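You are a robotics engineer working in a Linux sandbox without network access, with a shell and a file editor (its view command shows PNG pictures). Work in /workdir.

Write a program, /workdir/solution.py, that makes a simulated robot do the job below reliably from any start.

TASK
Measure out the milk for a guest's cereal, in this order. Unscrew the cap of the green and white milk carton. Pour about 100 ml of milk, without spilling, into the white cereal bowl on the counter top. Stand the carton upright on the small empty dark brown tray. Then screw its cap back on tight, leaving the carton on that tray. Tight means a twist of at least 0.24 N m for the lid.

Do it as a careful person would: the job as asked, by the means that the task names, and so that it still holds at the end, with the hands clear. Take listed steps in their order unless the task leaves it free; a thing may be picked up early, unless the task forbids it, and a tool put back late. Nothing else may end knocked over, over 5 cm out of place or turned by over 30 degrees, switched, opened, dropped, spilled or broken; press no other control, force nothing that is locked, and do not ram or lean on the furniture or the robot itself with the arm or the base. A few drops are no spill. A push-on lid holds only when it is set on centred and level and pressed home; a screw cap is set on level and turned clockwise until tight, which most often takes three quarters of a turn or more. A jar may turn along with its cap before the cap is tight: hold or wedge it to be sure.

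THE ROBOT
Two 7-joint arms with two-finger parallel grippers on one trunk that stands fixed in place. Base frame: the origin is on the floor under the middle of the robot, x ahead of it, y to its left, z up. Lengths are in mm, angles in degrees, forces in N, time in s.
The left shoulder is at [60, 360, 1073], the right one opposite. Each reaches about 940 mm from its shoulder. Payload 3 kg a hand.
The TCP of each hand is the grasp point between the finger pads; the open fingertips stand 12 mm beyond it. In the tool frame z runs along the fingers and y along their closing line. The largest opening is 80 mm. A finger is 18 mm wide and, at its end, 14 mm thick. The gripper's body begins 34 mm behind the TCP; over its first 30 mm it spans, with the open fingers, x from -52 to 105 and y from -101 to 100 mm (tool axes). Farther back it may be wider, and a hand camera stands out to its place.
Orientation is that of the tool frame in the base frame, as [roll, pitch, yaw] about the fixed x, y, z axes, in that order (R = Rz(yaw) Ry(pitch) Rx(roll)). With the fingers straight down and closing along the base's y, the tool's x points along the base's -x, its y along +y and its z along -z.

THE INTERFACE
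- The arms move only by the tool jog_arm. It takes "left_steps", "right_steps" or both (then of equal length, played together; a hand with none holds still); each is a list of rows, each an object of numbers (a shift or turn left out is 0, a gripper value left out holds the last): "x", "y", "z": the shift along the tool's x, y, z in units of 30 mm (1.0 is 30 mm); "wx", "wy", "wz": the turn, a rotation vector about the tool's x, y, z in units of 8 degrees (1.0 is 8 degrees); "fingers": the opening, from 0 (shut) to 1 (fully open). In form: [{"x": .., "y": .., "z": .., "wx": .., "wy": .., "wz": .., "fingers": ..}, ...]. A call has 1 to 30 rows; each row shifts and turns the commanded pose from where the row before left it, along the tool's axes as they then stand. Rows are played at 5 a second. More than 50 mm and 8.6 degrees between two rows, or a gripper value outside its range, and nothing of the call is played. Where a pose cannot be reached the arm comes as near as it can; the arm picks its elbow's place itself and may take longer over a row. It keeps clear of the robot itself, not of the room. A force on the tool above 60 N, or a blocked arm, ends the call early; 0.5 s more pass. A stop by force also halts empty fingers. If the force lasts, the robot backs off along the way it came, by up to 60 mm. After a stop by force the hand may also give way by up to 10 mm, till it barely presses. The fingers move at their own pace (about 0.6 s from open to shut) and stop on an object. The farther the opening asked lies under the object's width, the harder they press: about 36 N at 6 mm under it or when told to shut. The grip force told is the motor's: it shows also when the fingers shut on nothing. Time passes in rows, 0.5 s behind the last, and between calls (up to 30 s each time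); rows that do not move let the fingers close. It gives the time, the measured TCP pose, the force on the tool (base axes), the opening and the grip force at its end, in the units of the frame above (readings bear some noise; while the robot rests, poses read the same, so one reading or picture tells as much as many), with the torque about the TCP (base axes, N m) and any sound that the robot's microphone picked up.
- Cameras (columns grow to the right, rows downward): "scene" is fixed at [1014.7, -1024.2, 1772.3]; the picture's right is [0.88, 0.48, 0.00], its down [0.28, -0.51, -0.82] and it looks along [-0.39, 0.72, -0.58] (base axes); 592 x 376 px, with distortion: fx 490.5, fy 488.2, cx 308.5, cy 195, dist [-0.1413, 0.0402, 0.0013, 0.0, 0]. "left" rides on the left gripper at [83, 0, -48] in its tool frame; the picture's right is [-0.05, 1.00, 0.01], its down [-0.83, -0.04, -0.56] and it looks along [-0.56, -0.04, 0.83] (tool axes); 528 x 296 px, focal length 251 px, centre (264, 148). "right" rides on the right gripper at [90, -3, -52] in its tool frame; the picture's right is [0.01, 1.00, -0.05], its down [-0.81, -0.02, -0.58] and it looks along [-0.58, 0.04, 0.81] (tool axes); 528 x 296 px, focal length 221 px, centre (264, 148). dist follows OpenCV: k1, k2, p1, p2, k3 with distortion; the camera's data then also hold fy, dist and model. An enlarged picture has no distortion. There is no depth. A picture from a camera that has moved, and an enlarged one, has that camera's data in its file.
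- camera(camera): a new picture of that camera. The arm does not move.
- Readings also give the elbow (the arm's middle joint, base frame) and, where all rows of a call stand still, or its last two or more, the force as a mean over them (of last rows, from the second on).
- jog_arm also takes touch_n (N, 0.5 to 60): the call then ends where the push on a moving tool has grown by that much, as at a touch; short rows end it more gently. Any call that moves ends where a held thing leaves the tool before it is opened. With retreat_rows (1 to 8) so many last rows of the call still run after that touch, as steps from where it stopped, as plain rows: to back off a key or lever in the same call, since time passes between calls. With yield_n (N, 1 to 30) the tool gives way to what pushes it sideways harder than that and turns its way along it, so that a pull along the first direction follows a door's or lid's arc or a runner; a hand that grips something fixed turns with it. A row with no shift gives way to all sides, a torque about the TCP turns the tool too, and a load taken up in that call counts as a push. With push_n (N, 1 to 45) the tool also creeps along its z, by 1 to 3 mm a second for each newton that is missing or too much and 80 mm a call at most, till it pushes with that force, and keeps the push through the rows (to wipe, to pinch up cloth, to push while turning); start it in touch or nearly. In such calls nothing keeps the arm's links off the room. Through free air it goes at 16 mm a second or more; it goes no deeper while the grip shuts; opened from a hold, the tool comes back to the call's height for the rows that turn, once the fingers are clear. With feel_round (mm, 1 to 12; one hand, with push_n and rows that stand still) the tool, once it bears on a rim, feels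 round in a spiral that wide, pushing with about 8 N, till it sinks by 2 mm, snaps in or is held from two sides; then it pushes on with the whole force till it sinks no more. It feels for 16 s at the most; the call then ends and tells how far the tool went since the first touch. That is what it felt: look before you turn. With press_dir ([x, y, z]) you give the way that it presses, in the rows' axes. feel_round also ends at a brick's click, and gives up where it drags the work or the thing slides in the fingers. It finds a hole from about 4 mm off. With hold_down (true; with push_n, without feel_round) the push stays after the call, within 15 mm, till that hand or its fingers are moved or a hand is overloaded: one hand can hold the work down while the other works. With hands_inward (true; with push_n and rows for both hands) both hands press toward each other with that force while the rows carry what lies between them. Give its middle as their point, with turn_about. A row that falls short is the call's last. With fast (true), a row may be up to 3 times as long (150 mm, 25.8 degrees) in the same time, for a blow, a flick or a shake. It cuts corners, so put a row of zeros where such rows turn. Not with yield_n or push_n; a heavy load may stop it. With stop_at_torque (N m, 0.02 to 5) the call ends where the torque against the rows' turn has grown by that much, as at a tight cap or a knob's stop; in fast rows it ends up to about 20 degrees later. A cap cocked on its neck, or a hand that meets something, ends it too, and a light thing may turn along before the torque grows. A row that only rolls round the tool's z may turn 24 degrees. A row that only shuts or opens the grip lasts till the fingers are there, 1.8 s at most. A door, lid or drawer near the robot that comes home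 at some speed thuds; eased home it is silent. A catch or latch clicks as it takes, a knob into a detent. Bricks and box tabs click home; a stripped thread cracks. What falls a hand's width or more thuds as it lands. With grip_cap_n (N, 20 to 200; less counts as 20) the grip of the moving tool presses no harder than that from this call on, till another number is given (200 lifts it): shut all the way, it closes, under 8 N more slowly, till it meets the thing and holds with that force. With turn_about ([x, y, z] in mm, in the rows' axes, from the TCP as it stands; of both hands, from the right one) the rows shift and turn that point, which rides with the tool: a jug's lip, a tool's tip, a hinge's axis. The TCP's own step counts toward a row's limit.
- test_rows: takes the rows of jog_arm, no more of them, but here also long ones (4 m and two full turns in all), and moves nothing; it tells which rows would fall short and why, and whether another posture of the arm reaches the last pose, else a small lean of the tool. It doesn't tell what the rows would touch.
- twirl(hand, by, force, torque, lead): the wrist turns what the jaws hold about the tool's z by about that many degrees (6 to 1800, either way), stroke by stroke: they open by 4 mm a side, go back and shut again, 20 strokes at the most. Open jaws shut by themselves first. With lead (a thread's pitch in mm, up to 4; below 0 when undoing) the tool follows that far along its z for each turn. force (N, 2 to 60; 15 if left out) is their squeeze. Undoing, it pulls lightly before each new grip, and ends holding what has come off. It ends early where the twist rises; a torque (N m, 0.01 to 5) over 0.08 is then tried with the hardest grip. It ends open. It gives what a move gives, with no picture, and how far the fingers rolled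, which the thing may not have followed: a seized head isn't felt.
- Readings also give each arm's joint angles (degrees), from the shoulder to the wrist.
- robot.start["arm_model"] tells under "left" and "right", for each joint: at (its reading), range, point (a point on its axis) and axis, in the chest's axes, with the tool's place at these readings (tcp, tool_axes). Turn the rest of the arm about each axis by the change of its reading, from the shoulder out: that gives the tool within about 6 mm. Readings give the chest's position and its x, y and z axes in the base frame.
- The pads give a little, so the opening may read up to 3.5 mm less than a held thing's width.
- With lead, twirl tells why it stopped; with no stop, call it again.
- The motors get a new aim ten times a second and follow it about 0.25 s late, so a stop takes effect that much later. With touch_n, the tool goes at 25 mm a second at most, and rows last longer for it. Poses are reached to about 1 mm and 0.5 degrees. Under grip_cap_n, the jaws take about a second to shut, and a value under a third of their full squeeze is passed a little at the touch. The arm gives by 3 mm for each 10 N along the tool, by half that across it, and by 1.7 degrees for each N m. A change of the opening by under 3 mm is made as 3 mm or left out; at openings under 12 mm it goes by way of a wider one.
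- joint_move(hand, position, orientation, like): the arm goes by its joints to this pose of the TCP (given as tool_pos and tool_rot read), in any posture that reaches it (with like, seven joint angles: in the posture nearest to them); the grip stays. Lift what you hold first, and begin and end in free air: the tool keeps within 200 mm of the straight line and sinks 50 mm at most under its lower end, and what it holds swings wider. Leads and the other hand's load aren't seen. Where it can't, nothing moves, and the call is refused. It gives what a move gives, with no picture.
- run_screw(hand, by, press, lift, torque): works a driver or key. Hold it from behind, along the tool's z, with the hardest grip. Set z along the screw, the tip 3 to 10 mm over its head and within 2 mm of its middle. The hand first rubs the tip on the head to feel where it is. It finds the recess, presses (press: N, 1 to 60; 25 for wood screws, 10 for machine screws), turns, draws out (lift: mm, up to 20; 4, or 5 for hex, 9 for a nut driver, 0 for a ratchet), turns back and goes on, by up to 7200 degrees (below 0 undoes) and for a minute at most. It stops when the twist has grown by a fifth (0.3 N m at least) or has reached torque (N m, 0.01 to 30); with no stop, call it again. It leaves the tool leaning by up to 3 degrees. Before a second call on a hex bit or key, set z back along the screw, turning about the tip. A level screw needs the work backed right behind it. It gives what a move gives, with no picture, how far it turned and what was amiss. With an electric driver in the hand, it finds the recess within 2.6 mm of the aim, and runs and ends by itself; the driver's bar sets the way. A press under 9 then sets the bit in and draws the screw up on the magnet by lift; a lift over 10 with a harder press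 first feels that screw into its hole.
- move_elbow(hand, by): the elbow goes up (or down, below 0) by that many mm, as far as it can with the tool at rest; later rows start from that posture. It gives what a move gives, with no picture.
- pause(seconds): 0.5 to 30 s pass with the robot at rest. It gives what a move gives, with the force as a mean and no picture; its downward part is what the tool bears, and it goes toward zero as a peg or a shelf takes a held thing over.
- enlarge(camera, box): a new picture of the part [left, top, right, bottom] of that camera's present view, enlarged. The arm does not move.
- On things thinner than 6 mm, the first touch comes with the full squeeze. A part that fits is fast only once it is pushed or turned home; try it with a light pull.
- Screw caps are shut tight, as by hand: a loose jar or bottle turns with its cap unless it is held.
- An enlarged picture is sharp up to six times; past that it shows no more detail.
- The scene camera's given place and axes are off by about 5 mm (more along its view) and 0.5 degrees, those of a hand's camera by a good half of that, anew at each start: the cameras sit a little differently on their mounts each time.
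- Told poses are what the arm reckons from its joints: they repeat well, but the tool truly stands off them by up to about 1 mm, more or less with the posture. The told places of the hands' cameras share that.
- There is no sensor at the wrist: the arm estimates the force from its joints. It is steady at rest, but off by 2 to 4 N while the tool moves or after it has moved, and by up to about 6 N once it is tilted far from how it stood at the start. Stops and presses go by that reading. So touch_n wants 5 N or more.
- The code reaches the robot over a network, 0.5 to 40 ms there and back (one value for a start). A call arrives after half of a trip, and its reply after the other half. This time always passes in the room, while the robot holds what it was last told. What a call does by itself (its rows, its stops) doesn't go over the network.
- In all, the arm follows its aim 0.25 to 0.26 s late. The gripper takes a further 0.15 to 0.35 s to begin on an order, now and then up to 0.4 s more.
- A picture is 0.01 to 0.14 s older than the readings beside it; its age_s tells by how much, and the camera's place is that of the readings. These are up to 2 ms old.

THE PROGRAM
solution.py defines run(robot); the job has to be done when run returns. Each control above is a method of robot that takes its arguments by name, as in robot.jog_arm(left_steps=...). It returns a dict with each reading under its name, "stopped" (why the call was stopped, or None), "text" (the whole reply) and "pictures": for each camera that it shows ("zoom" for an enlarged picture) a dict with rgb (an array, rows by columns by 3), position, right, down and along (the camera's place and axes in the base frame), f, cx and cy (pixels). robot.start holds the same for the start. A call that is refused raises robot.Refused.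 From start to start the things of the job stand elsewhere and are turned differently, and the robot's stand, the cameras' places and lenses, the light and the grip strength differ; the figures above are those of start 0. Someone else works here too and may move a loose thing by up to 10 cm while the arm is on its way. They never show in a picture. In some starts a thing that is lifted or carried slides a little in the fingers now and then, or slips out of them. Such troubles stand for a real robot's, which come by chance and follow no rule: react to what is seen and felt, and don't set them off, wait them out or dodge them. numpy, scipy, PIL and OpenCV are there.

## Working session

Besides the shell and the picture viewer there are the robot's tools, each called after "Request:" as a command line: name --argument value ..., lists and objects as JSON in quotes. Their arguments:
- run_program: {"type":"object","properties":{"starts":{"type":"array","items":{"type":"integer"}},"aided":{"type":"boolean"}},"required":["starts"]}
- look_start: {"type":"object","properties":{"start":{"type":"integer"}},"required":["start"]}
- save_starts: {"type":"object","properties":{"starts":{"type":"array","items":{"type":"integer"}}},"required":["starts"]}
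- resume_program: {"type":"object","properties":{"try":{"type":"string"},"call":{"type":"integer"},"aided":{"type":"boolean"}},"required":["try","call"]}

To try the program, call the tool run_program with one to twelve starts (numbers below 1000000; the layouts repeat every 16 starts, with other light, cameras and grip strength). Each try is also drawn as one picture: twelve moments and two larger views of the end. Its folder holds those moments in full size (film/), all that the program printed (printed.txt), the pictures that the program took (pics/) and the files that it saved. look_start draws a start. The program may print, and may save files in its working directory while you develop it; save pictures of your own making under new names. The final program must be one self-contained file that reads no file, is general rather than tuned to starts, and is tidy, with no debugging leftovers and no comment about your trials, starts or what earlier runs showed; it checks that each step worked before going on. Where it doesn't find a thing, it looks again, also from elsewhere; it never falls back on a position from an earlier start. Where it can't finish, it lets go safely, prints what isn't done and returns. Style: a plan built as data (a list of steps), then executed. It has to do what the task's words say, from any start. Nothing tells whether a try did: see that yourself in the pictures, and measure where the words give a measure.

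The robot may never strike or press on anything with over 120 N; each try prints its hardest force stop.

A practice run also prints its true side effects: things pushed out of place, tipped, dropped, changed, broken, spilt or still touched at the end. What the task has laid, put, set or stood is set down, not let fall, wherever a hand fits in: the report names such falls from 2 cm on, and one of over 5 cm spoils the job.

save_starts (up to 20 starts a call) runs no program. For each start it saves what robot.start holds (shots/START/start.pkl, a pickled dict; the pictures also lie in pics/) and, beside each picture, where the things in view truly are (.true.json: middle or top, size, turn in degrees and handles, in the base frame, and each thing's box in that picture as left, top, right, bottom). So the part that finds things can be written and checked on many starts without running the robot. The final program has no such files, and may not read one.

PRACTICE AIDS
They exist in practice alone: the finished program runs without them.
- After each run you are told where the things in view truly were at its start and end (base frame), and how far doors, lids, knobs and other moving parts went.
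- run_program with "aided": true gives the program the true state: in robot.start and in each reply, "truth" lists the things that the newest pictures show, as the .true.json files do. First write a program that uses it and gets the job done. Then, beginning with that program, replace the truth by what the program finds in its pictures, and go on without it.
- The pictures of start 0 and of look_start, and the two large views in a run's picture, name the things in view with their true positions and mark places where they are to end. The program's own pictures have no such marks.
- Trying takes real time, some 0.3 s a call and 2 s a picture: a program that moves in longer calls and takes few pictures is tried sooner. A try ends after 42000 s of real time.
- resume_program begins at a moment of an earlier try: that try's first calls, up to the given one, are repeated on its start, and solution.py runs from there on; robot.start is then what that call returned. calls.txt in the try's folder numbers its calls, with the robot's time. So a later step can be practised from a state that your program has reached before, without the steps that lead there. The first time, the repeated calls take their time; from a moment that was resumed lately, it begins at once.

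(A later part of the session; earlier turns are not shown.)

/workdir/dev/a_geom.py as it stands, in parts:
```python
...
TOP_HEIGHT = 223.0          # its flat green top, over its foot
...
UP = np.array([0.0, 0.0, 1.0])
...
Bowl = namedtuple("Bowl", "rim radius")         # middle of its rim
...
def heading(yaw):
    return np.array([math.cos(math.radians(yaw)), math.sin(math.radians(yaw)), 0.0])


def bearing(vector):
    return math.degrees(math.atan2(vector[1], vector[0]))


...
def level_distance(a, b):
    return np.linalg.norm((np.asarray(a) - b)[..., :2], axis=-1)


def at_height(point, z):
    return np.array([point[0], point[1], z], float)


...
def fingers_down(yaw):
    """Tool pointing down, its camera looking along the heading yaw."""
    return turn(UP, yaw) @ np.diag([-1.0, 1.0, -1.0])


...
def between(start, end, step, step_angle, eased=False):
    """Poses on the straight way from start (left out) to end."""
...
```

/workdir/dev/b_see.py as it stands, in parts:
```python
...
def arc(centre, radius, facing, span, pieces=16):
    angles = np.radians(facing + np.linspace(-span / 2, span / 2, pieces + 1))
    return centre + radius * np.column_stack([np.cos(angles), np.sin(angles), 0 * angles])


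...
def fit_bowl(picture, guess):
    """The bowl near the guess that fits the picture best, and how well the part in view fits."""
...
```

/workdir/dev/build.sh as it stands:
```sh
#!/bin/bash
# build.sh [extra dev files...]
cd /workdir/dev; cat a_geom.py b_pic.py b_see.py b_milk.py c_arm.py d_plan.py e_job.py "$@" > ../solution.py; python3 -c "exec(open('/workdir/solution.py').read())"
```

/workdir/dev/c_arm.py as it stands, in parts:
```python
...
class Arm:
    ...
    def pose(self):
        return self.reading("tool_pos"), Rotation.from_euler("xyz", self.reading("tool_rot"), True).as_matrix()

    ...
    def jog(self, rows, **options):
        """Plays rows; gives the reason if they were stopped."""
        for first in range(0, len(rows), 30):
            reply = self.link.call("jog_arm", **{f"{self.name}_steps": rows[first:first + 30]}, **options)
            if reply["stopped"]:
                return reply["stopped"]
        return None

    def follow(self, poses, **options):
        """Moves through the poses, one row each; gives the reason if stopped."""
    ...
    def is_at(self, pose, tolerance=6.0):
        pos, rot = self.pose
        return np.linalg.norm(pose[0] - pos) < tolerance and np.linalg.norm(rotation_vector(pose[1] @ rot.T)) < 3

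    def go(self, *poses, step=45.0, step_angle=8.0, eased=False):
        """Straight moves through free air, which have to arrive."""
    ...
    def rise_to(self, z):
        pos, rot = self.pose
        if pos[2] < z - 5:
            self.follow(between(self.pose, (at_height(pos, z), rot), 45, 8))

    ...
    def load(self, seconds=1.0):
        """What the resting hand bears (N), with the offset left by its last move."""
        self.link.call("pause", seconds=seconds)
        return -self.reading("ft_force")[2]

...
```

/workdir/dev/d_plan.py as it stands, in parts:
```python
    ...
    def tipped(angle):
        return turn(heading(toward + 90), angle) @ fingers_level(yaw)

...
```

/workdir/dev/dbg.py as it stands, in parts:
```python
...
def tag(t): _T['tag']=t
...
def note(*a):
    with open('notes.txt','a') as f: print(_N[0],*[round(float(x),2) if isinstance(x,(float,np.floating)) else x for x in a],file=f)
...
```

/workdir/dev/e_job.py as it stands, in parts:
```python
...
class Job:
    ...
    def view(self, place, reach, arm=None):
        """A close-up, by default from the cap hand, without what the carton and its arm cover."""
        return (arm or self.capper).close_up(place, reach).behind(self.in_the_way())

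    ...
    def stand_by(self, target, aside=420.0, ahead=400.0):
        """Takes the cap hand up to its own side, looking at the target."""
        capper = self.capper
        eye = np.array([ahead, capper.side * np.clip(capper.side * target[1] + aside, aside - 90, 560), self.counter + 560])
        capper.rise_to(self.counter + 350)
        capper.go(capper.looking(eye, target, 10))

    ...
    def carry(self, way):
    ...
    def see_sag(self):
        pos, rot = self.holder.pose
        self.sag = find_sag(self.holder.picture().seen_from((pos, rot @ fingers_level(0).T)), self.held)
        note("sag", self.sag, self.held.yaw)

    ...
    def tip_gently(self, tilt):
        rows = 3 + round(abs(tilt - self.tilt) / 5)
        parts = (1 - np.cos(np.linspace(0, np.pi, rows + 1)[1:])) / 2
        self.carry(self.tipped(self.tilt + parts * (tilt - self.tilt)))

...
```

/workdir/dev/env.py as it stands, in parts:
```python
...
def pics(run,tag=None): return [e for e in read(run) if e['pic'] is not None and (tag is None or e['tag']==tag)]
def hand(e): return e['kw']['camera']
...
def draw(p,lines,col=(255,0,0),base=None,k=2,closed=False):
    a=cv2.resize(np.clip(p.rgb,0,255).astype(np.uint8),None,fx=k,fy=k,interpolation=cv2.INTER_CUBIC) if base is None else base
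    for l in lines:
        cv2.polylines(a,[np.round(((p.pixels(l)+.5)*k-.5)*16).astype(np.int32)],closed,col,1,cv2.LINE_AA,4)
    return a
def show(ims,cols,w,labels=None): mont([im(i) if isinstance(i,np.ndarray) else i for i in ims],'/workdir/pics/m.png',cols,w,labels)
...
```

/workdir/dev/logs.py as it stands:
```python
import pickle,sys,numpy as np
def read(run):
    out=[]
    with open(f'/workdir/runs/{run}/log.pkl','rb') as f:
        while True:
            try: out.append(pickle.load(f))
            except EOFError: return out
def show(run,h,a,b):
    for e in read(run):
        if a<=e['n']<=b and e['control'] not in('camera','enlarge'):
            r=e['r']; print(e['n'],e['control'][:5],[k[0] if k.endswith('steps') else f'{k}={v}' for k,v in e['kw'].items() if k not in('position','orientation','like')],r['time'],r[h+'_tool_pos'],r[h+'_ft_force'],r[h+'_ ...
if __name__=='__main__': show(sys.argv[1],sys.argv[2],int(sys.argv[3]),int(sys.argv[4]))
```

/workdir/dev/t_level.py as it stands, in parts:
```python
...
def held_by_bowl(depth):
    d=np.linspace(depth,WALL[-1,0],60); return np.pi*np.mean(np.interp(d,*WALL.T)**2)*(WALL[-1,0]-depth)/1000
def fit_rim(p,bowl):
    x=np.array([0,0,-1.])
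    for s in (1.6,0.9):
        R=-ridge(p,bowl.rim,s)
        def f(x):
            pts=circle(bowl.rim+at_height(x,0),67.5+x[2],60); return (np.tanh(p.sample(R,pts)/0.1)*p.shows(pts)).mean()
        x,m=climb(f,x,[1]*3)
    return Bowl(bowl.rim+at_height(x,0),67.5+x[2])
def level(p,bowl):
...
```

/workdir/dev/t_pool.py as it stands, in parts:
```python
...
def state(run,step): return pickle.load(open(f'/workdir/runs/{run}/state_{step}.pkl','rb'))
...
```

View /workdir/pics/m.png

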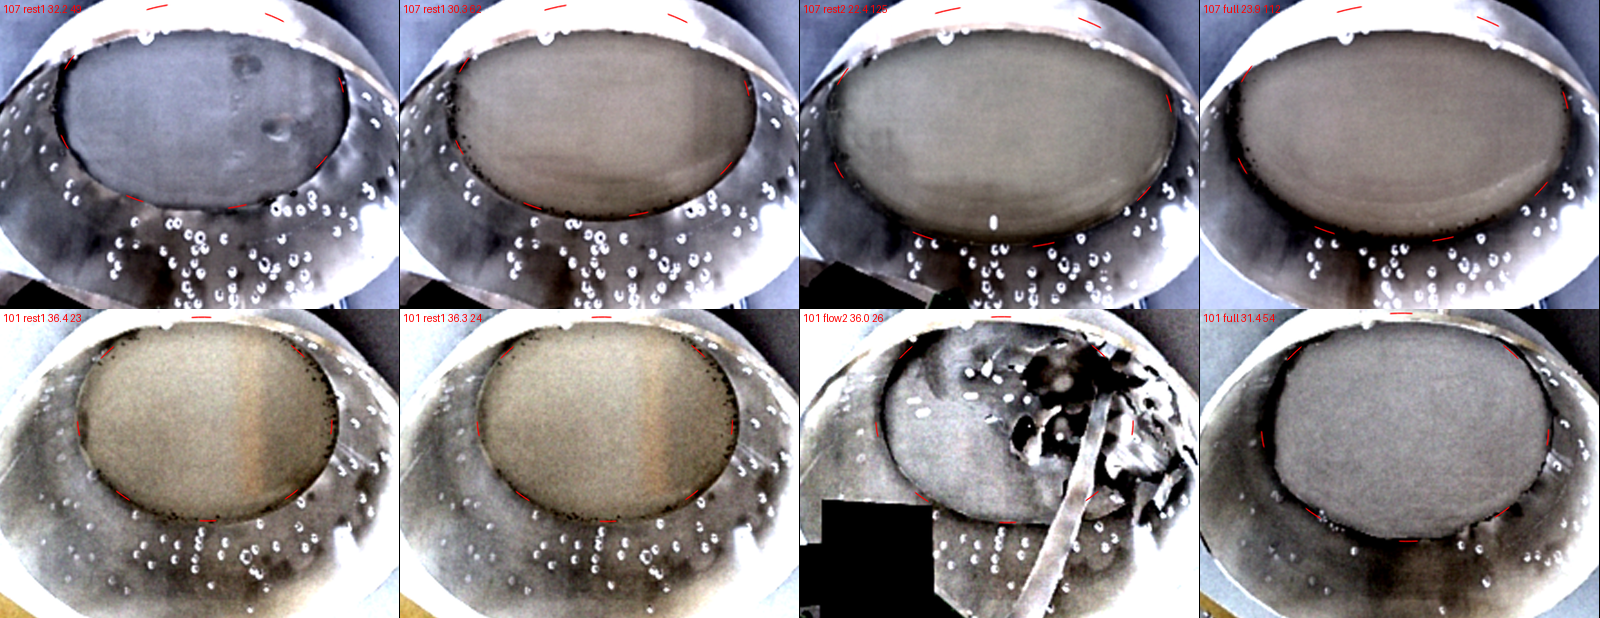

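```bash
cd /workdir && python3 - <<'EOF'
import sys; sys.path.insert(0,'dev')
from logs import read
import pickle
for s in (100,102,104,107,109,112):
    st=pickle.load(open(f'runs/011_start{s}/state_survey.pkl','rb')); print(s, st['bowl'][0].round(), st['tray'][0].round())
EOF
cat > dev/x_cal.py <<'EOF'
def probe(self):
    h=self.holder; tag('probe'); home=h.pose; yaw=bearing(self.bowl.rim-h.model.shoulder)
    self.stand_by(self.carton.foot+TOP_HEIGHT*UP)
    h.jog([{"fingers":0},{},{}])
    rot=fingers_down(yaw); hi=at_height(self.bowl.rim,self.counter+330)
    h.go((hi-60*heading(yaw),rot))
    h.follow(between(h.pose,(self.bowl.rim+40*UP,rot),45,8))
    if h.is_at((self.bowl.rim+40*UP,rot)):
        h.go((self.bowl.rim-18*UP,rot),step=15)
        for i in range(22):
            h.follow([(self.bowl.rim-(19+i)*UP,rot)]); f=h.load(0.5); note('probe',h.pose[0][2],h.pose[0][2]-self.bowl.rim[2],f)
            if f<-12: break
        h.go((self.bowl.rim+40*UP,rot),step=15)
    h.go((hi-60*heading(yaw),rot)); h.go(home)
def safe_probe(self):
    try: probe(self)
    except Failure as f: note('probe failed',f); self.holder.rise_to(self.counter+400)
def experiment(self):
    holder=self.holder
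    onset=min(KNOWN,key=lambda k: level_distance(self.bowl.rim,np.array([*k[:2],0]))+level_distance(self.tray.middle,np.array([*k[2:4],0])))[4]
    look=lambda: self.view(self.bowl.rim+8*UP,82)
    def weigh(name):
        tag(name); p=holder.pose
        for i in range(30):
            self.carry([(p[0]+4*UP,p[1]),p,p,p])
    self.poured=100
    self.see_sag(); home=self.tipped([0])[0]; self.carry([home]); weigh('w0')
    tag('empty'); look(); self.see_sag(); self.tip_gently(60); self.see_sag(); self.tip_gently(onset-4.5); tag('brink'); holder.load(0.5); look()
    tag('flow1'); self.carry(self.tipped([onset+3.5])); look()
    for i in range(20): holder.load(0.5); look()
    tag('rest1'); self.carry(between(holder.pose,self.tipped([onset-12])[0],45,8))
    for i in range(5): holder.load(0.8); look()
    tag('back'); self.tip_gently(0); tag('full'); look(); self.carry([home]); weigh('w1'); tag('late'); look()
    raise SystemExit0
class SystemExit0(Exception): pass
_run=run
def run(robot):
    try: _run(robot)
    except SystemExit0: print('cal done')
EOF
```

```text
100 [ 615. -272.  929.] [607.  57. 885.]
102 [704. -21. 933.] [550. 168. 889.]
104 [ 694. -221.  937.] [605. 238. 893.]
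107 [ 759. -360.  931.] [573. 248. 887.]
109 [ 624. -426.  941.] [584. 109. 897.]
112 [ 775. -278.  942.] [554. 213. 898.]
```

```bash
cd /workdir && cat >> dev/x_cal.py <<'EOF'
KNOWN=[(615,-272,607,57,81.5),(704,-21,550,168,82.1),(694,-221,605,238,78),(759,-360,573,248,80.2),(624,-426,584,109,85),(775,-278,554,213,80.6)]
EOF
cat > /tmp/pre.py <<'EOF'
EOF
python3 - <<'EOF'
import pickle,numpy as np
for s in (100,102,104,107,109,112):
    st=pickle.load(open(f'/workdir/runs/011_start{s}/state_survey.pkl','rb')); print(s, np.linalg.norm((st['bowl'][0]-st['carton'][0])[:2]).round())
EOF
echo 'PLAN.insert(1,("probe",safe_probe))' >> dev/x_cal.py; cd dev && ./build.sh dbg.py x_cal.py
```

```text
100 186.0
102 191.0
104 201.0
107 353.0
109 308.0
112 235.0
```

Request:
run_program --starts '[100,102,104,107,109,112]'

```text
start 100: the program ran to its end; ended at 170 s after 163 calls; force stops 0; side effects: none; picture: runs/012_start100/film.png
truly, at the start (base frame, mm): milk carton middle [569.0, -93.0, 989.0], turned -26.0 degrees; cereal bowl middle [613.0, -272.0, 900.0], turned -101.0 degrees; bill tray middle [607.0, 57.0, 880.0], turned -170.0 degrees; lid middle [569.0, -93.0, 1104.0], turned -26.0 degrees
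truly, at the end (base frame, mm): milk carton middle [626.0, -126.0, 989.0], turned -21.0 degrees; cereal bowl middle [611.0, -272.0, 900.0], turned -101.0 degrees; bill tray middle [607.0, 57.0, 880.0], turned -170.0 degrees; lid middle [626.0, -126.0, 1104.0], turned -21.0 degrees
truly, parts that move: single dispenser knob turns from 0 (shut) to 360 (open) degrees: -0 at the start, -0 to -0 on the way, -0 at the end
Could not take hold of the carton: the fingers did not get round the carton.
Not done: take hold of the carton; bring the carton within reach of both hands; unscrew the cap; pour 100 ml of milk into the bowl; stand the carton on the tray; screw the cap on tight; take the hands away

start 102: the program ran to its end; ended at 49 s after 52 calls; force stops 0; side effects: none; picture: runs/012_start102/film.png
truly, at the start (base frame, mm): milk carton middle [518.0, -52.0, 994.0], turned 36.0 degrees; cereal bowl middle [701.0, -19.0, 907.0], turned 179.0 degrees; bill tray middle [549.0, 172.0, 883.0], turned 95.0 degrees; lid middle [518.0, -52.0, 1108.0], turned 36.0 degrees
truly, at the end (base frame, mm): milk carton middle [518.0, -52.0, 994.0], turned 36.0 degrees; cereal bowl middle [631.0, -5.0, 905.0], turned -179.0 degrees; bill tray middle [549.0, 172.0, 883.0], turned 95.0 degrees; lid middle [518.0, -52.0, 1108.0], turned 36.0 degrees
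Could not take hold of the carton: no upright carton is to be seen any more.
Not done: take hold of the carton; bring the carton within reach of both hands; unscrew the cap; pour 100 ml of milk into the bowl; stand the carton on the tray; screw the cap on tight; take the hands away

start 104: the program ran to its end; ended at 99 s after 100 calls; force stops 0; side effects: open milk tipped; picture: runs/012_start104/film.png
truly, at the start (base frame, mm): milk carton middle [650.0, -29.0, 996.0], turned 164.0 degrees; cereal bowl middle [697.0, -225.0, 908.0], turned -129.0 degrees; bill tray middle [605.0, 236.0, 885.0], turned 94.0 degrees; lid middle [650.0, -29.0, 1110.0], turned 164.0 degrees
truly, at the end (base frame, mm): milk carton middle [801.0, -72.0, 916.0], turned 35.0 degrees; cereal bowl middle [697.0, -225.0, 908.0], turned -129.0 degrees; bill tray middle [605.0, 236.0, 885.0], turned 94.0 degrees
truly, parts that move: single dispenser knob turns from 0 (shut) to 360 (open) degrees: -0 at the start, -0 to -0 on the way, -0 at the end
Could not take hold of the carton: no upright carton is to be seen any more.
Not done: take hold of the carton; bring the carton within reach of both hands; unscrew the cap; pour 100 ml of milk into the bowl; stand the carton on the tray; screw the cap on tight; take the hands away

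start 107: the program ran to its end; ended at 71 s after 67 calls; force stops 0; side effects: none; picture: runs/012_start107/film.png
truly, at the start (base frame, mm): milk carton middle [629.0, -30.0, 994.0], turned -150.0 degrees; cereal bowl middle [757.0, -357.0, 906.0], turned -42.0 degrees; bill tray middle [571.0, 247.0, 884.0], turned -95.0 degrees; lid middle [629.0, -30.0, 1109.0], turned -150.0 degrees
truly, at the end (base frame, mm): milk carton middle [648.0, -61.0, 994.0], turned -149.0 degrees; cereal bowl middle [755.0, -356.0, 906.0], turned -42.0 degrees; bill tray middle [571.0, 247.0, 884.0], turned -95.0 degrees; lid middle [648.0, -61.0, 1109.0], turned -149.0 degrees; hopper lid middle [828.0, 32.0, 904.0], turned -113.0 degrees
truly, parts that move: single dispenser knob turns from 0 (shut) to 360 (open) degrees: -0 at the start, -0 to -0 on the way, -0 at the end; right dispenser knob turns from 0 (shut) to 360 (open) degrees: 0 at the start, 0 to 0 on the way, 0 at the end
Could not take hold of the carton: no upright carton is to be seen any more.
Not done: take hold of the carton; bring the carton within reach of both hands; unscrew the cap; pour 100 ml of milk into the bowl; stand the carton on the tray; screw the cap on tight; take the hands away

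start 109: the program ran to its end; ended at 62 s after 67 calls; force stops 0; side effects: none; picture: runs/012_start109/film.png
truly, at the start (base frame, mm): milk carton middle [572.0, -123.0, 1000.0], turned -60.0 degrees; cereal bowl middle [624.0, -423.0, 911.0], turned 49.0 degrees; bill tray middle [580.0, 109.0, 889.0], turned -101.0 degrees; lid middle [572.0, -123.0, 1114.0], turned -60.0 degrees
truly, at the end (base frame, mm): milk carton middle [572.0, -123.0, 1000.0], turned -60.0 degrees; cereal bowl middle [625.0, -423.0, 911.0], turned 48.0 degrees; bill tray middle [580.0, 109.0, 889.0], turned -101.0 degrees; lid middle [572.0, -123.0, 1114.0], turned -60.0 degrees
truly, parts that move: single dispenser knob turns from 0 (shut) to 360 (open) degrees: -0 at the start, -0 to -0 on the way, -0 at the end
Could not take hold of the carton: no upright carton is to be seen any more.
Not done: take hold of the carton; bring the carton within reach of both hands; unscrew the cap; pour 100 ml of milk into the bowl; stand the carton on the tray; screw the cap on tight; take the hands away

start 112: the program ran to its end; ended at 113 s after 113 calls; force stops 0; side effects: open milk tipped; bowl was pushed out of place; picture: runs/012_start112/film.png
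truly, at the start (base frame, mm): milk carton middle [582.0, -145.0, 1000.0], turned -30.0 degrees; cereal bowl middle [772.0, -278.0, 913.0], turned 79.0 degrees; bill tray middle [554.0, 214.0, 890.0], turned -77.0 degrees; lid middle [582.0, -145.0, 1115.0], turned -30.0 degrees
truly, at the end (base frame, mm): milk carton middle [718.0, -218.0, 920.0], turned -156.0 degrees; cereal bowl middle [772.0, -370.0, 913.0], turned 168.0 degrees; bill tray middle [554.0, 214.0, 890.0], turned -77.0 degrees
truly, parts that move: single dispenser knob turns from 0 (shut) to 360 (open) degrees: -0 at the start, -0 to -0 on the way, -0 at the end; right dispenser knob turns from 0 (shut) to 360 (open) degrees: 0 at the start, 0 to 0 on the way, 0 at the end; left dispenser knob turns from 0 (shut) to 360 (open) degrees: 0 at the start, 0 to 0 on the way, 0 at the end
Could not take hold of the carton: no upright carton is to be seen any more.
Not done: take hold of the carton; bring the carton within reach of both hands; unscrew the cap; pour 100 ml of milk into the bowl; stand the carton on the tray; screw the cap on tight; take the hands away
```

```bash
cd /workdir && for s in 100 102 104 107 109 112; do echo "== $s"; grep probe runs/012_start$s/notes.txt | tail -12 | awk '{printf "%s/%s  ", $4, $5}'; grep -m1 probe runs/012_start$s/notes.txt; done; cd dev; python3 logs.py 012_start109 right 34 52 | cut -c1-170; python3 logs.py 012_start102 right 9 24 | cut -c1-170
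```

```text
== 100
-23.87/-1.3  -25.17/-1.0  -26.17/-1.2  -26.97/-1.0  -27.67/-1.4  -28.87/-1.4  -29.97/-1.1  -30.47/-1.7  -30.67/-5.1  -30.77/-8.6  -30.77/-14.0  the/right  16 probe 910.8 -18.77 -1.3
== 102
-18.66/0.6  -20.06/1.5  -20.96/1.3  -21.96/0.7  -22.56/0.4  -22.86/-1.2  -23.36/-4.5  -23.46/-7.9  -23.76/-11.9  -24.76/-18.3  the/right  15 probe 915.8 -18.66 0.6
== 104
-24.46/-0.7  -24.36/-0.8  -26.46/-0.8  -27.26/-1.4  -27.46/-1.6  -29.46/-0.6  -29.46/-0.8  -30.76/-2.3  -30.56/-4.8  -30.56/-7.9  -30.66/-15.0  the/right  17 probe 917.5 -19.36 -0.2
== 107
-20.46/-0.3  -20.56/-0.2  -22.46/-0.9  -22.76/-1.0  -23.86/-0.6  -25.46/0.2  -25.56/0.2  -26.06/-2.1  -25.96/-4.4  -26.16/-9.2  -26.16/-13.7  the/right  17 probe 912.8 -18.56 0.7
== 109
-23.13/-1.9  -24.03/-2.6  -25.03/-2.6  -26.03/-2.2  -27.03/-2.2  -27.93/-1.9  -28.83/-2.4  -29.93/-2.5  -31.23/-2.3  -31.43/-4.6  -31.43/-6.5  -31.43/-12.3  17 probe 921.5 -18.83 -2.1
== 112
-23.21/0.7  -23.11/0.6  -25.21/-0.3  -26.01/-0.1  -27.11/-0.7  -28.11/-0.4  -29.31/-1.2  -29.41/-3.6  -29.41/-4.7  -29.01/-9.1  -29.21/-15.5  the/right  17 probe 922.3 -18.81 -0.7
34 jog_a ['r'] 33.8 [624.7, -426.8, 912.3] [1.7, 0.5, 2.0] 0.0 31.4 
35 pause ['seconds=0.5'] 34.8 [624.7, -426.8, 912.4] [1.8, 0.4, 1.9] 0.0 32.3 
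36 jog_a ['r'] 35.5 [624.7, -426.8, 911.4] [2.2, 0.1, 2.5] 0.0 31.7 
37 pause ['seconds=0.5'] 36.5 [624.8, -426.8, 911.5] [2.3, 0.2, 2.4] 0.0 31.5 
38 jog_a ['r'] 37.2 [624.8, -426.6, 910.3] [2.6, 0.7, 2.5] 0.0 31.7 
39 pause ['seconds=0.5'] 38.2 [624.9, -426.6, 910.4] [2.5, 0.5, 2.5] 0.0 32.1 
40 jog_a ['r'] 39.0 [624.2, -426.7, 909.1] [0.9, 1.2, 2.2] 0.0 31.5 
41 pause ['seconds=0.5'] 40.0 [624.0, -426.7, 909.1] [1.0, 1.2, 2.3] 0.0 31.9 
42 jog_a ['r'] 40.7 [624.0, -426.7, 908.9] [-0.7, 0.2, 4.8] 0.0 32.4 
43 pause ['seconds=0.5'] 41.7 [624.5, -426.5, 908.9] [0.0, 0.4, 4.6] 0.0 32.2 
44 jog_a ['r'] 42.4 [624.5, -426.5, 908.9] [-0.5, 0.5, 6.3] 0.0 31.7 
45 pause ['seconds=0.5'] 43.4 [624.5, -426.5, 908.9] [-0.7, 0.4, 6.5] 0.0 31.4 
46 jog_a ['r'] 44.1 [625.1, -426.5, 908.9] [-3.4, 1.3, 12.1] 0.0 32.0 
47 pause ['seconds=0.5'] 45.1 [625.2, -426.5, 908.9] [-3.5, 1.5, 12.3] 0.0 32.0 
48 jog_a ['r'] 46.6 [624.1, -426.9, 975.8] [0.6, 0.6, -0.7] 0.0 32.1 
49 jog_a ['r'] 48.4 [564.5, -418.8, 1214.3] [1.0, 1.3, -0.1] 0.0 31.7 
50 jog_a ['r'] 50.6 [460.0, -138.1, 1395.5] [0.7, -0.2, 0.0] 0.0 32.2 
51 jog_a ['l'] 51.5 [460.7, -138.8, 1395.3] [0.6, 0.3, 0.1] 0.0 32.2 
52 joint ['hand=right'] 54.1 [526.8, -43.7, 1284.4] [-1.2, -0.9, -0.3] 0.0 32.2 
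9 jog_a ['l'] 9.1 [453.7, -145.4, 1389.2] [-0.4, 0.3, -1.6] 80.0 0.1 
10 jog_a ['r'] 11.1 [453.8, -145.5, 1389.2] [-0.4, 0.5, -1.4] 0.0 31.3 
11 jog_a ['r'] 13.0 [651.4, -48.4, 1208.6] [-0.5, 0.0, -0.3] 0.0 30.9 
12 jog_a ['r'] 14.8 [705.3, -19.8, 975.6] [0.0, -0.1, -0.9] 0.0 30.9 
13 jog_a ['r'] 16.1 [705.6, -20.2, 915.6] [0.0, 0.3, 0.2] 0.0 31.4 
14 jog_a ['r'] 16.8 [704.5, -20.3, 915.7] [0.5, 0.3, -0.8] 0.0 31.4 
15 pause ['seconds=0.5'] 17.9 [704.5, -20.3, 915.8] [0.4, 0.2, -0.6] 0.0 31.6 
16 jog_a ['r'] 18.6 [705.3, -21.6, 914.2] [0.7, 0.1, -1.0] 0.0 31.5 
17 pause ['seconds=0.5'] 19.6 [704.9, -21.2, 914.4] [0.3, 0.4, -1.5] 0.0 31.4 
18 jog_a ['r'] 20.4 [705.5, -20.5, 913.4] [0.0, 0.5, -1.2] 0.0 31.3 
19 pause ['seconds=0.5'] 21.4 [705.6, -20.7, 913.5] [0.0, 0.5, -1.3] 0.0 31.4 
20 jog_a ['r'] 22.2 [704.5, -19.9, 912.5] [1.2, 0.0, -0.7] 0.0 31.7 
21 pause ['seconds=0.5'] 23.2 [704.5, -19.9, 912.5] [1.3, 0.1, -0.7] 0.0 31.4 
22 jog_a ['r'] 24.0 [705.7, -20.7, 911.9] [1.0, -0.6, -0.8] 0.0 31.7 
23 pause ['seconds=0.5'] 25.0 [705.6, -20.5, 911.9] [1.1, -0.8, -0.4] 0.0 31.4 
24 jog_a ['r'] 25.7 [704.6, -21.0, 911.6] [0.8, -0.3, 0.7] 0.0 32.0 
```

View /workdir/runs/012_start102/film.png

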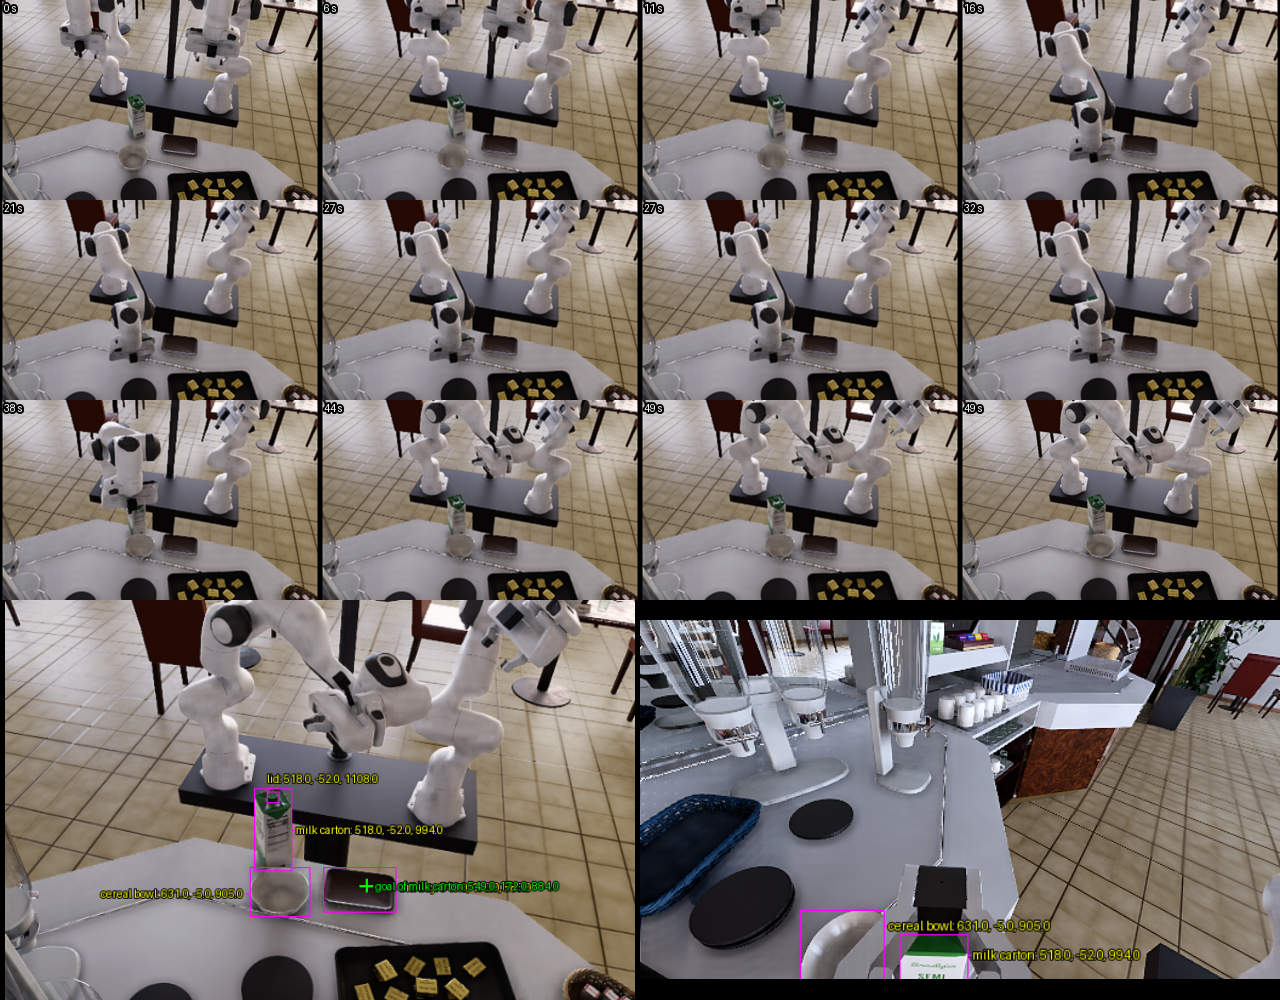

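```bash
cd /workdir/dev; python3 logs.py 012_start102 right 30 45 | cut -c1-170; python3 logs.py 012_start102 left 40 55 | cut -c1-200; cd ..; cat > /tmp/g.py <<'EOF'
exec(open('/workdir/dev/env.py').read())
ims=[];lab=[]
import glob
fs=sorted(glob.glob('runs/012_start102/film/*.png'))
for f in fs[2:10:2]+fs[3:4]+fs[7:8]:
    i=Image.open(f).convert('RGB'); w,h=i.size; ims.append(i.crop((int(w*.25),int(h*.55),int(w*.7),int(h*.95)))); lab.append(f[-10:])
for s in (102,109):
    for e in pics(f'012_start{s}')[-6:]:
        ims.append(e['pic']['rgb']); lab.append(f"{s} {e['n']} {hand(e)}")
show(ims,6,270,lab)
EOF
python3 /tmp/g.py
```

```text
30 jog_a ['r'] 31.1 [705.1, -19.9, 910.8] [1.6, 1.2, 11.8] 0.0 31.0 
31 pause ['seconds=0.5'] 32.1 [705.2, -20.0, 910.7] [1.4, 1.1, 11.9] 0.0 31.8 
32 jog_a ['r'] 32.9 [706.1, -20.6, 909.8] [0.3, -0.9, 18.2] 0.0 31.2 
33 pause ['seconds=0.5'] 33.9 [706.1, -20.6, 909.7] [0.2, -1.0, 18.3] 0.0 32.1 
34 jog_a ['r'] 35.4 [702.1, -20.7, 962.1] [-0.5, -0.5, -2.0] 0.0 31.6 
35 jog_a ['r'] 37.6 [699.6, -20.4, 1209.9] [1.6, -0.7, -1.1] 0.0 31.8 
36 jog_a ['l'] 38.5 [699.6, -20.4, 1209.7] [1.6, -0.6, -0.7] 0.0 31.8 
37 joint ['hand=right'] 41.1 [463.6, 19.8, 1278.9] [1.2, 0.7, -0.2] 0.0 31.5 
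38 jog_a ['r'] 42.1 [462.5, 20.4, 1189.7] [1.0, 0.3, 1.6] 0.0 32.2 
41 jog_a ['r'] 43.6 [463.2, 20.5, 1278.9] [2.2, -0.7, 0.1] 0.0 31.6 
44 jog_a ['l'] 44.6 [463.2, 20.6, 1279.0] [2.5, -0.4, 0.0] 0.0 31.6 
41 jog_a ['r'] 43.6 [430.5, 264.0, 1436.9] [0.9, -0.5, -0.4] 80.0 0.1 
44 jog_a ['l'] 44.6 [431.2, 263.1, 1437.9] [0.6, -0.2, -0.1] 80.0 0.1 
47 jog_a ['l'] 46.6 [520.4, 172.1, 1424.2] [1.3, -1.1, -0.2] 80.0 0.1 
50 jog_a ['l'] 49.0 [368.0, 367.3, 1447.3] [0.8, 0.0, 0.1] 80.0 0.1 
```

View /workdir/pics/m.png

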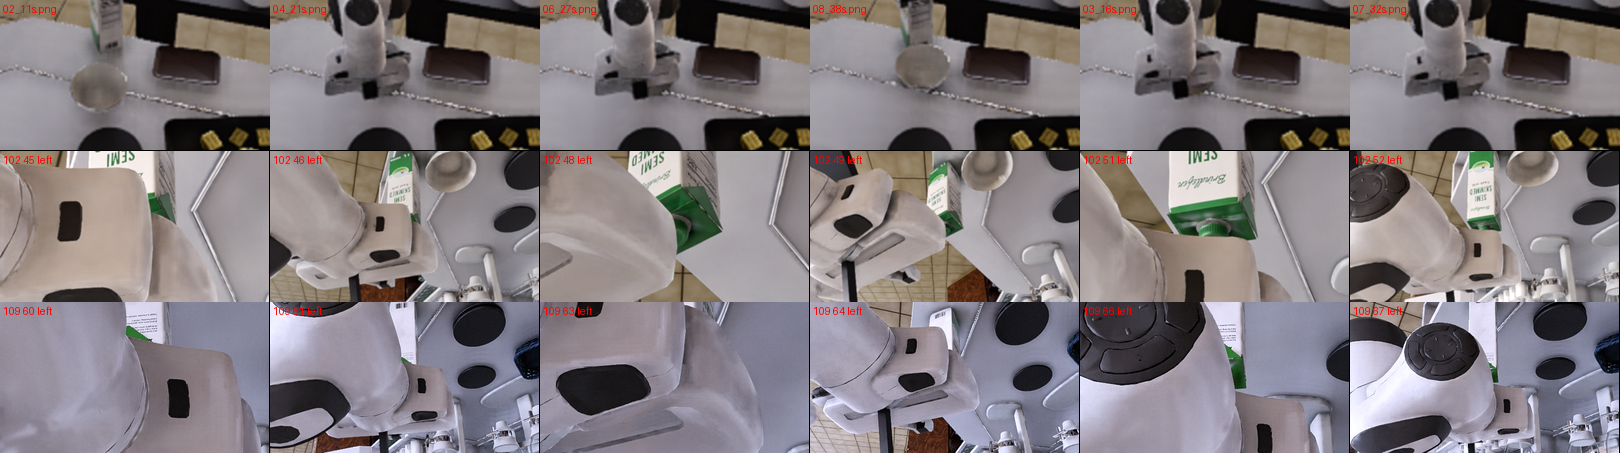

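```bash
cd /workdir/dev && sed -i '/^PLAN.insert/d' x_cal.py && ./build.sh dbg.py x_cal.py
```

```text
(no output)
```

Request:
run_program --starts '[100,102,104,107,109,112]'

```text
start 100: the program ran to its end; ended at 218 s after 174 calls; force stops 0; side effects: open milk is still touched; open milk/cap is still touched; picture: runs/013_start100/film.png
truly, at the start (base frame, mm): milk carton middle [569.0, -93.0, 989.0], turned -26.0 degrees; cereal bowl middle [613.0, -272.0, 900.0], turned -101.0 degrees; bill tray middle [607.0, 57.0, 880.0], turned -170.0 degrees; lid middle [569.0, -93.0, 1104.0], turned -26.0 degrees
truly, at the end (base frame, mm): milk carton middle [472.0, -290.0, 1012.0], turned -68.0 degrees; cereal bowl middle [613.0, -272.0, 900.0], turned -101.0 degrees; bill tray middle [607.0, 57.0, 880.0], turned -170.0 degrees; lid middle [631.0, -104.0, 1184.0], turned -118.0 degrees; breakfast plate middle [550.0, -101.0, 817.0], turned -17.0 degrees; breakfast plate middle [551.0, -101.0, 808.0], turned -170.0 degrees; breakfast plate middle [551.0, -101.0, 800.0], turned -94.0 degrees; breakfast plate middle [551.0, -101.0, 791.0], turned 11.0 degrees; breakfast plate middle [550.0, -101.0, 783.0], turned -151.0 degrees; breakfast plate middle [551.0, -101.0, 775.0], turned -124.0 degrees; breakfast plate middle [551.0, -101.0, 766.0], turned 52.0 degrees; breakfast plate middle [551.0, -101.0, 758.0], turned -54.0 degrees; breakfast plate middle [551.0, -102.0, 749.0], turned 33.0 degrees; breakfast plate middle [551.0, -102.0, 741.0], turned -170.0 degrees; breakfast plate middle [551.0, -101.0, 732.0], turned -61.0 degrees; hopper lid middle [905.0, -124.0, 883.0], turned -115.0 degrees
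cal done

start 102: the program ran to its end; ended at 203 s after 167 calls; force stops 0; side effects: open milk is still touched; open milk/cap is still touched; picture: runs/013_start102/film.png
truly, at the start (base frame, mm): milk carton middle [518.0, -52.0, 994.0], turned 36.0 degrees; cereal bowl middle [701.0, -19.0, 907.0], turned 179.0 degrees; bill tray middle [549.0, 172.0, 883.0], turned 95.0 degrees; lid middle [518.0, -52.0, 1108.0], turned 36.0 degrees
truly, at the end (base frame, mm): milk carton middle [630.0, -145.0, 1023.0], turned 73.0 degrees; cereal bowl middle [701.0, -19.0, 907.0], turned 179.0 degrees; bill tray middle [549.0, 172.0, 883.0], turned 95.0 degrees; lid middle [691.0, 43.0, 1175.0], turned -39.0 degrees; hopper lid middle [858.0, 51.0, 903.0], turned -92.0 degrees; hopper lid middle [858.0, 51.0, 887.0], turned -92.0 degrees; butter portion middle [765.0, 260.0, 900.0], turned -140.0 degrees; butter portion middle [822.0, 224.0, 889.0], turned 25.0 degrees; butter portion middle [765.0, 260.0, 889.0], turned -62.0 degrees; hopper lid middle [969.0, -162.0, 887.0], turned -116.0 degrees; butter portion middle [814.0, 290.0, 889.0], turned -108.0 degrees; butter portion middle [734.0, 319.0, 889.0], turned 157.0 degrees; butter portion middle [788.0, 345.0, 911.0], turned -83.0 degrees; single dispenser knob middle [890.0, -458.0, 1069.0], turned to -0.0 degrees (shut 0.0, open 360.0); butter portion middle [788.0, 345.0, 900.0], turned -84.0 degrees; butter tray middle [768.0, 339.0, 893.0], turned -74.0 degrees
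truly, parts that move: single dispenser knob turns from 0 (shut) to 360 (open) degrees: -0 at the start, -0 to -0 on the way, -0 at the end
cal done

start 104: the program ran to its end; ended at 217 s after 168 calls; force stops 0; side effects: open milk is still touched; open milk/cap is still touched; picture: runs/013_start104/film.png
truly, at the start (base frame, mm): milk carton middle [650.0, -29.0, 996.0], turned 164.0 degrees; cereal bowl middle [697.0, -225.0, 908.0], turned -129.0 degrees; bill tray middle [605.0, 236.0, 885.0], turned 94.0 degrees; lid middle [650.0, -29.0, 1110.0], turned 164.0 degrees
truly, at the end (base frame, mm): milk carton middle [574.0, -291.0, 1026.0], turned 132.0 degrees; cereal bowl middle [697.0, -225.0, 908.0], turned -129.0 degrees; bill tray middle [605.0, 236.0, 885.0], turned 94.0 degrees; lid middle [688.0, -60.0, 1199.0], turned 66.0 degrees; hopper lid middle [860.0, 47.0, 905.0], turned -138.0 degrees; hopper lid middle [860.0, 47.0, 889.0], turned -138.0 degrees; single dispenser knob middle [960.0, -407.0, 1071.0], turned to -0.0 degrees (shut 0.0, open 360.0); hopper lid middle [968.0, -118.0, 889.0], turned -65.0 degrees
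truly, parts that move: single dispenser knob turns from 0 (shut) to 360 (open) degrees: -0 at the start, -0 to -0 on the way, -0 at the end
cal done

start 107: the program ran to its end; ended at 206 s after 168 calls; force stops 0; side effects: open milk is still touched; open milk/cap is still touched; picture: runs/013_start107/film.png
truly, at the start (base frame, mm): milk carton middle [629.0, -30.0, 994.0], turned -150.0 degrees; cereal bowl middle [757.0, -357.0, 906.0], turned -42.0 degrees; bill tray middle [571.0, 247.0, 884.0], turned -95.0 degrees; lid middle [629.0, -30.0, 1109.0], turned -150.0 degrees
truly, at the end (base frame, mm): milk carton middle [645.0, -444.0, 1021.0], turned -130.0 degrees; cereal bowl middle [757.0, -357.0, 906.0], turned -42.0 degrees; bill tray middle [571.0, 247.0, 884.0], turned -95.0 degrees; lid middle [620.0, -106.0, 1269.0], turned 145.0 degrees; single dispenser knob middle [929.0, -430.0, 1070.0], turned to -0.0 degrees (shut 0.0, open 360.0); single cereal dispenser middle [999.0, -402.0, 1015.0], turned -68.0 degrees; single cereal hopper middle [989.0, -406.0, 1215.0], turned -68.0 degrees; hopper lid middle [917.0, -138.0, 888.0], turned -39.0 degrees; hopper lid middle [828.0, 32.0, 904.0], turned -113.0 degrees
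truly, parts that move: single dispenser knob turns from 0 (shut) to 360 (open) degrees: -0 at the start, -0 to -0 on the way, -0 at the end
cal done

start 109: the program ran to its end; ended at 215 s after 170 calls; force stops 0; side effects: open milk is still touched; open milk/cap is still touched; picture: runs/013_start109/film.png
truly, at the start (base frame, mm): milk carton middle [572.0, -123.0, 1000.0], turned -60.0 degrees; cereal bowl middle [624.0, -423.0, 911.0], turned 49.0 degrees; bill tray middle [580.0, 109.0, 889.0], turned -101.0 degrees; lid middle [572.0, -123.0, 1114.0], turned -60.0 degrees
truly, at the end (base frame, mm): milk carton middle [509.0, -415.0, 1059.0], turned -79.0 degrees; cereal bowl middle [624.0, -423.0, 911.0], turned 49.0 degrees; bill tray middle [580.0, 109.0, 889.0], turned -101.0 degrees; lid middle [599.0, -128.0, 1226.0], turned -141.0 degrees; hopper lid middle [786.0, -83.0, 909.0], turned -122.0 degrees; single dispenser knob middle [852.0, -574.0, 1075.0], turned to -0.0 degrees (shut 0.0, open 360.0); hopper lid middle [786.0, -83.0, 893.0], turned -122.0 degrees; single cereal hopper middle [915.0, -558.0, 1220.0], turned -75.0 degrees
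truly, parts that move: single dispenser knob turns from 0 (shut) to 360 (open) degrees: -0 at the start, -0 to -0 on the way, -0 at the end
cal done

start 112: the program ran to its end; ended at 208 s after 167 calls; force stops 0; side effects: open milk is still touched; open milk/cap is still touched; picture: runs/013_start112/film.png
truly, at the start (base frame, mm): milk carton middle [582.0, -145.0, 1000.0], turned -30.0 degrees; cereal bowl middle [772.0, -278.0, 913.0], turned 79.0 degrees; bill tray middle [554.0, 214.0, 890.0], turned -77.0 degrees; lid middle [582.0, -145.0, 1115.0], turned -30.0 degrees
truly, at the end (base frame, mm): milk carton middle [667.0, -376.0, 1032.0], turned -35.0 degrees; cereal bowl middle [772.0, -278.0, 913.0], turned 79.0 degrees; bill tray middle [554.0, 214.0, 890.0], turned -77.0 degrees; lid middle [679.0, 1.0, 1289.0], turned -104.0 degrees; single dispenser knob middle [916.0, -434.0, 1076.0], turned to -0.0 degrees (shut 0.0, open 360.0); single cereal dispenser middle [986.0, -406.0, 1021.0], turned -67.0 degrees; breakfast plate middle [570.0, -94.0, 828.0], turned 43.0 degrees; single cereal hopper middle [976.0, -410.0, 1221.0], turned -67.0 degrees; hopper lid middle [790.0, 24.0, 910.0], turned -49.0 degrees; hopper lid middle [790.0, 24.0, 894.0], turned -49.0 degrees; hopper lid middle [979.0, -141.0, 894.0], turned -83.0 degrees
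truly, parts that move: single dispenser knob turns from 0 (shut) to 360 (open) degrees: -0 at the start, -0 to -0 on the way, -0 at the end; right dispenser knob turns from 0 (shut) to 360 (open) degrees: 0 at the start, 0 to 0 on the way, 0 at the end
cal done
```

```bash
cd /workdir; cat > /tmp/g.py <<'EOF'
src=open('/workdir/dev/t_level.py').read().split('if 1:')[0]; exec(src)
WALL=np.array([[0,66],[10,61.5],[21,55],[25,52],[31,46.7],[34,44],[40.5,37],[41,36]])
for s in (100,102,104,107,109,112):
    run=f'013_start{s}'; L=read(run); st=state(run,'unscrew_cap')
    W={t:np.array([-e['r']['right_ft_force'][2] for e in L if e['tag']==t and e['control']=='jog_arm']) for t in ('w0','w1')}
    P=[e for e in L if e['pic'] is not None and e['control']=='enlarge']
    p0=cor([e for e in P if e['tag']=='empty'][0],st['lens']); bowl=fit_rim(p0,fit_bowl(p0,Bowl(*st['bowl']))[0])
    print(s,'w0 %.2f±%.2f (%.2f %.2f) w1 %.2f±%.2f (%.2f %.2f) diff %.0f ml'%(*[x for t in W for x in (W[t].mean(),W[t].std(),W[t][:15].mean(),W[t][15:].mean())],(W['w0'].mean()-W['w1'].mean())/.0101))
    F=[(e['r']['time'],-e['r']['right_ft_force'][2]) for e in L if e['tag']=='flow1' and e['control']!='enlarge']
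    print('  T %.1f F'%(F[-1][0]-F[0][0]),' '.join('%.1f'%f for t,f in F))
    for t in ('flow1','rest1','full','late'):
        print('  ',t,' '.join('%.0f'%held_by_bowl(level(cor(e,st['lens']),bowl)[0]) for e in P if e['tag']==t),end='')
    print()
EOF
python3 /tmp/g.py
```

```text
100 w0 10.22±0.73 (10.07 10.36) w1 8.53±0.67 (8.50 8.55) diff 167 ml
  T 21.0 F 9.5 9.3 9.2 9.0 8.8 8.6 8.7 8.6 8.6 8.5 8.5 8.4 8.5 8.4 8.4 8.3 8.3 8.3 8.2 8.2 8.4
   flow1 2 33 66 79 91 120 126 125 131 143 140 143 145 145 146 150 147 157 158 156 149   rest1 149 148 153 151 151   full 155   late 155
102 w0 5.71±0.64 (5.66 5.75) w1 4.81±0.67 (4.48 5.13) diff 89 ml
  T 21.5 F 5.7 5.5 5.3 5.2 5.0 5.0 4.8 4.8 4.7 4.7 4.6 4.7 4.6 4.6 4.6 4.6 4.5 4.5 4.5 4.5 4.5
   flow1 2 23 57 81 93 97 111 119 120 124 127 131 133 139 143 142 140 142 143 139 149   rest1 145 144 148 143 145   full 146   late 150
104 w0 6.76±0.95 (6.69 6.84) w1 5.86±0.59 (6.07 5.64) diff 90 ml
  T 21.1 F 5.9 5.6 5.4 5.3 5.2 5.1 5.1 5.0 4.9 4.9 4.9 4.9 4.9 4.9 4.8 4.8 4.8 4.7 4.9 4.7 4.8
   flow1 1 28 265 61 67 85 96 124 101 103 103 111 116 121 121 124 129 125 129 131 124   rest1 128 129 130 130 131   full 132   late 133
107 w0 8.75±0.89 (8.84 8.65) w1 7.35±0.68 (7.18 7.51) diff 139 ml
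  T 20.9 F 6.7 6.7 6.6 6.4 6.3 6.3 6.2 6.1 6.2 6.1 5.9 6.0 5.9 5.8 5.8 5.9 5.8 5.8 5.8 5.6 5.7
   flow1 6 114 139 76 92 101 99 105 110 115 116 125 134 134 137 136 147 143 138 150 149   rest1 154 149 155 156 154   full 153   late 161
109 w0 5.36±0.70 (5.53 5.19) w1 3.56±0.66 (3.47 3.65) diff 178 ml
  T 20.5 F 5.3 4.9 4.6 4.5 4.5 4.3 4.1 4.0 4.0 4.0 4.0 3.9 3.9 3.8 3.7 3.7 3.7 3.8 3.7 3.7 3.6
   flow1 3 199 61 85 117 118 126 132 134 138 192 137 189 187 192 188 189 188 189 191 195   rest1 156 157 156 157 158   full 156   late 156
112 w0 4.44±0.77 (4.27 4.62) w1 3.18±0.59 (3.15 3.21) diff 125 ml
  T 21.5 F 3.8 3.5 3.3 3.1 3.1 3.0 3.0 2.8 2.9 2.8 2.7 2.6 2.7 2.6 2.6 2.6 2.6 2.6 2.5 2.6 2.5
   flow1 1 26 53 70 86 96 99 99 101 133 110 126 125 140 129 130 132 130 130 132 130   rest1 132 132 133 136 132   full 136   late 136
```

```bash
cd /workdir && cat > /tmp/g.py <<'EOF'
src=open('/workdir/dev/t_level.py').read().split('if 1:')[0]; exec(src)
WALL=np.array([[0,66],[10,61.5],[21,55],[25,52],[31,46.7],[34,44],[40.5,37],[41,36]])
ims=[];lab=[]
for s,sel in ((109,(('flow1',9),('flow1',10),('flow1',11),('flow1',20),('rest1',0),('late',0))),(107,(('flow1',20),('rest1',4),('late',0))),(100,(('late',0),))):
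    run=f'013_start{s}'; st=state(run,'unscrew_cap')
    p0=cor(pics(run,'empty')[0],st['lens']); bowl=fit_rim(p0,fit_bowl(p0,Bowl(*st['bowl']))[0])
    for t,i in sel:
        e=[e for e in pics(run,t) if e['control']=='enlarge'][i]; p=cor(e,st['lens']); d=level(p,bowl)[0]
        m=np.median(p.rgb[60:200,180:340]); p.rgb=(p.rgb-m)/m*350+128
        a=draw(p,[arc(bowl.rim-d*UP,np.interp(d,*WALL.T),f,8,3) for f in range(0,360,45)],k=2)
        ims.append(a[40:440,280:780]); lab.append(f'{s} {t} {d:.1f} {held_by_bowl(d):.0f}')
show(ims,5,330,lab)
EOF
python3 /tmp/g.py
```

```text
(no output)
```

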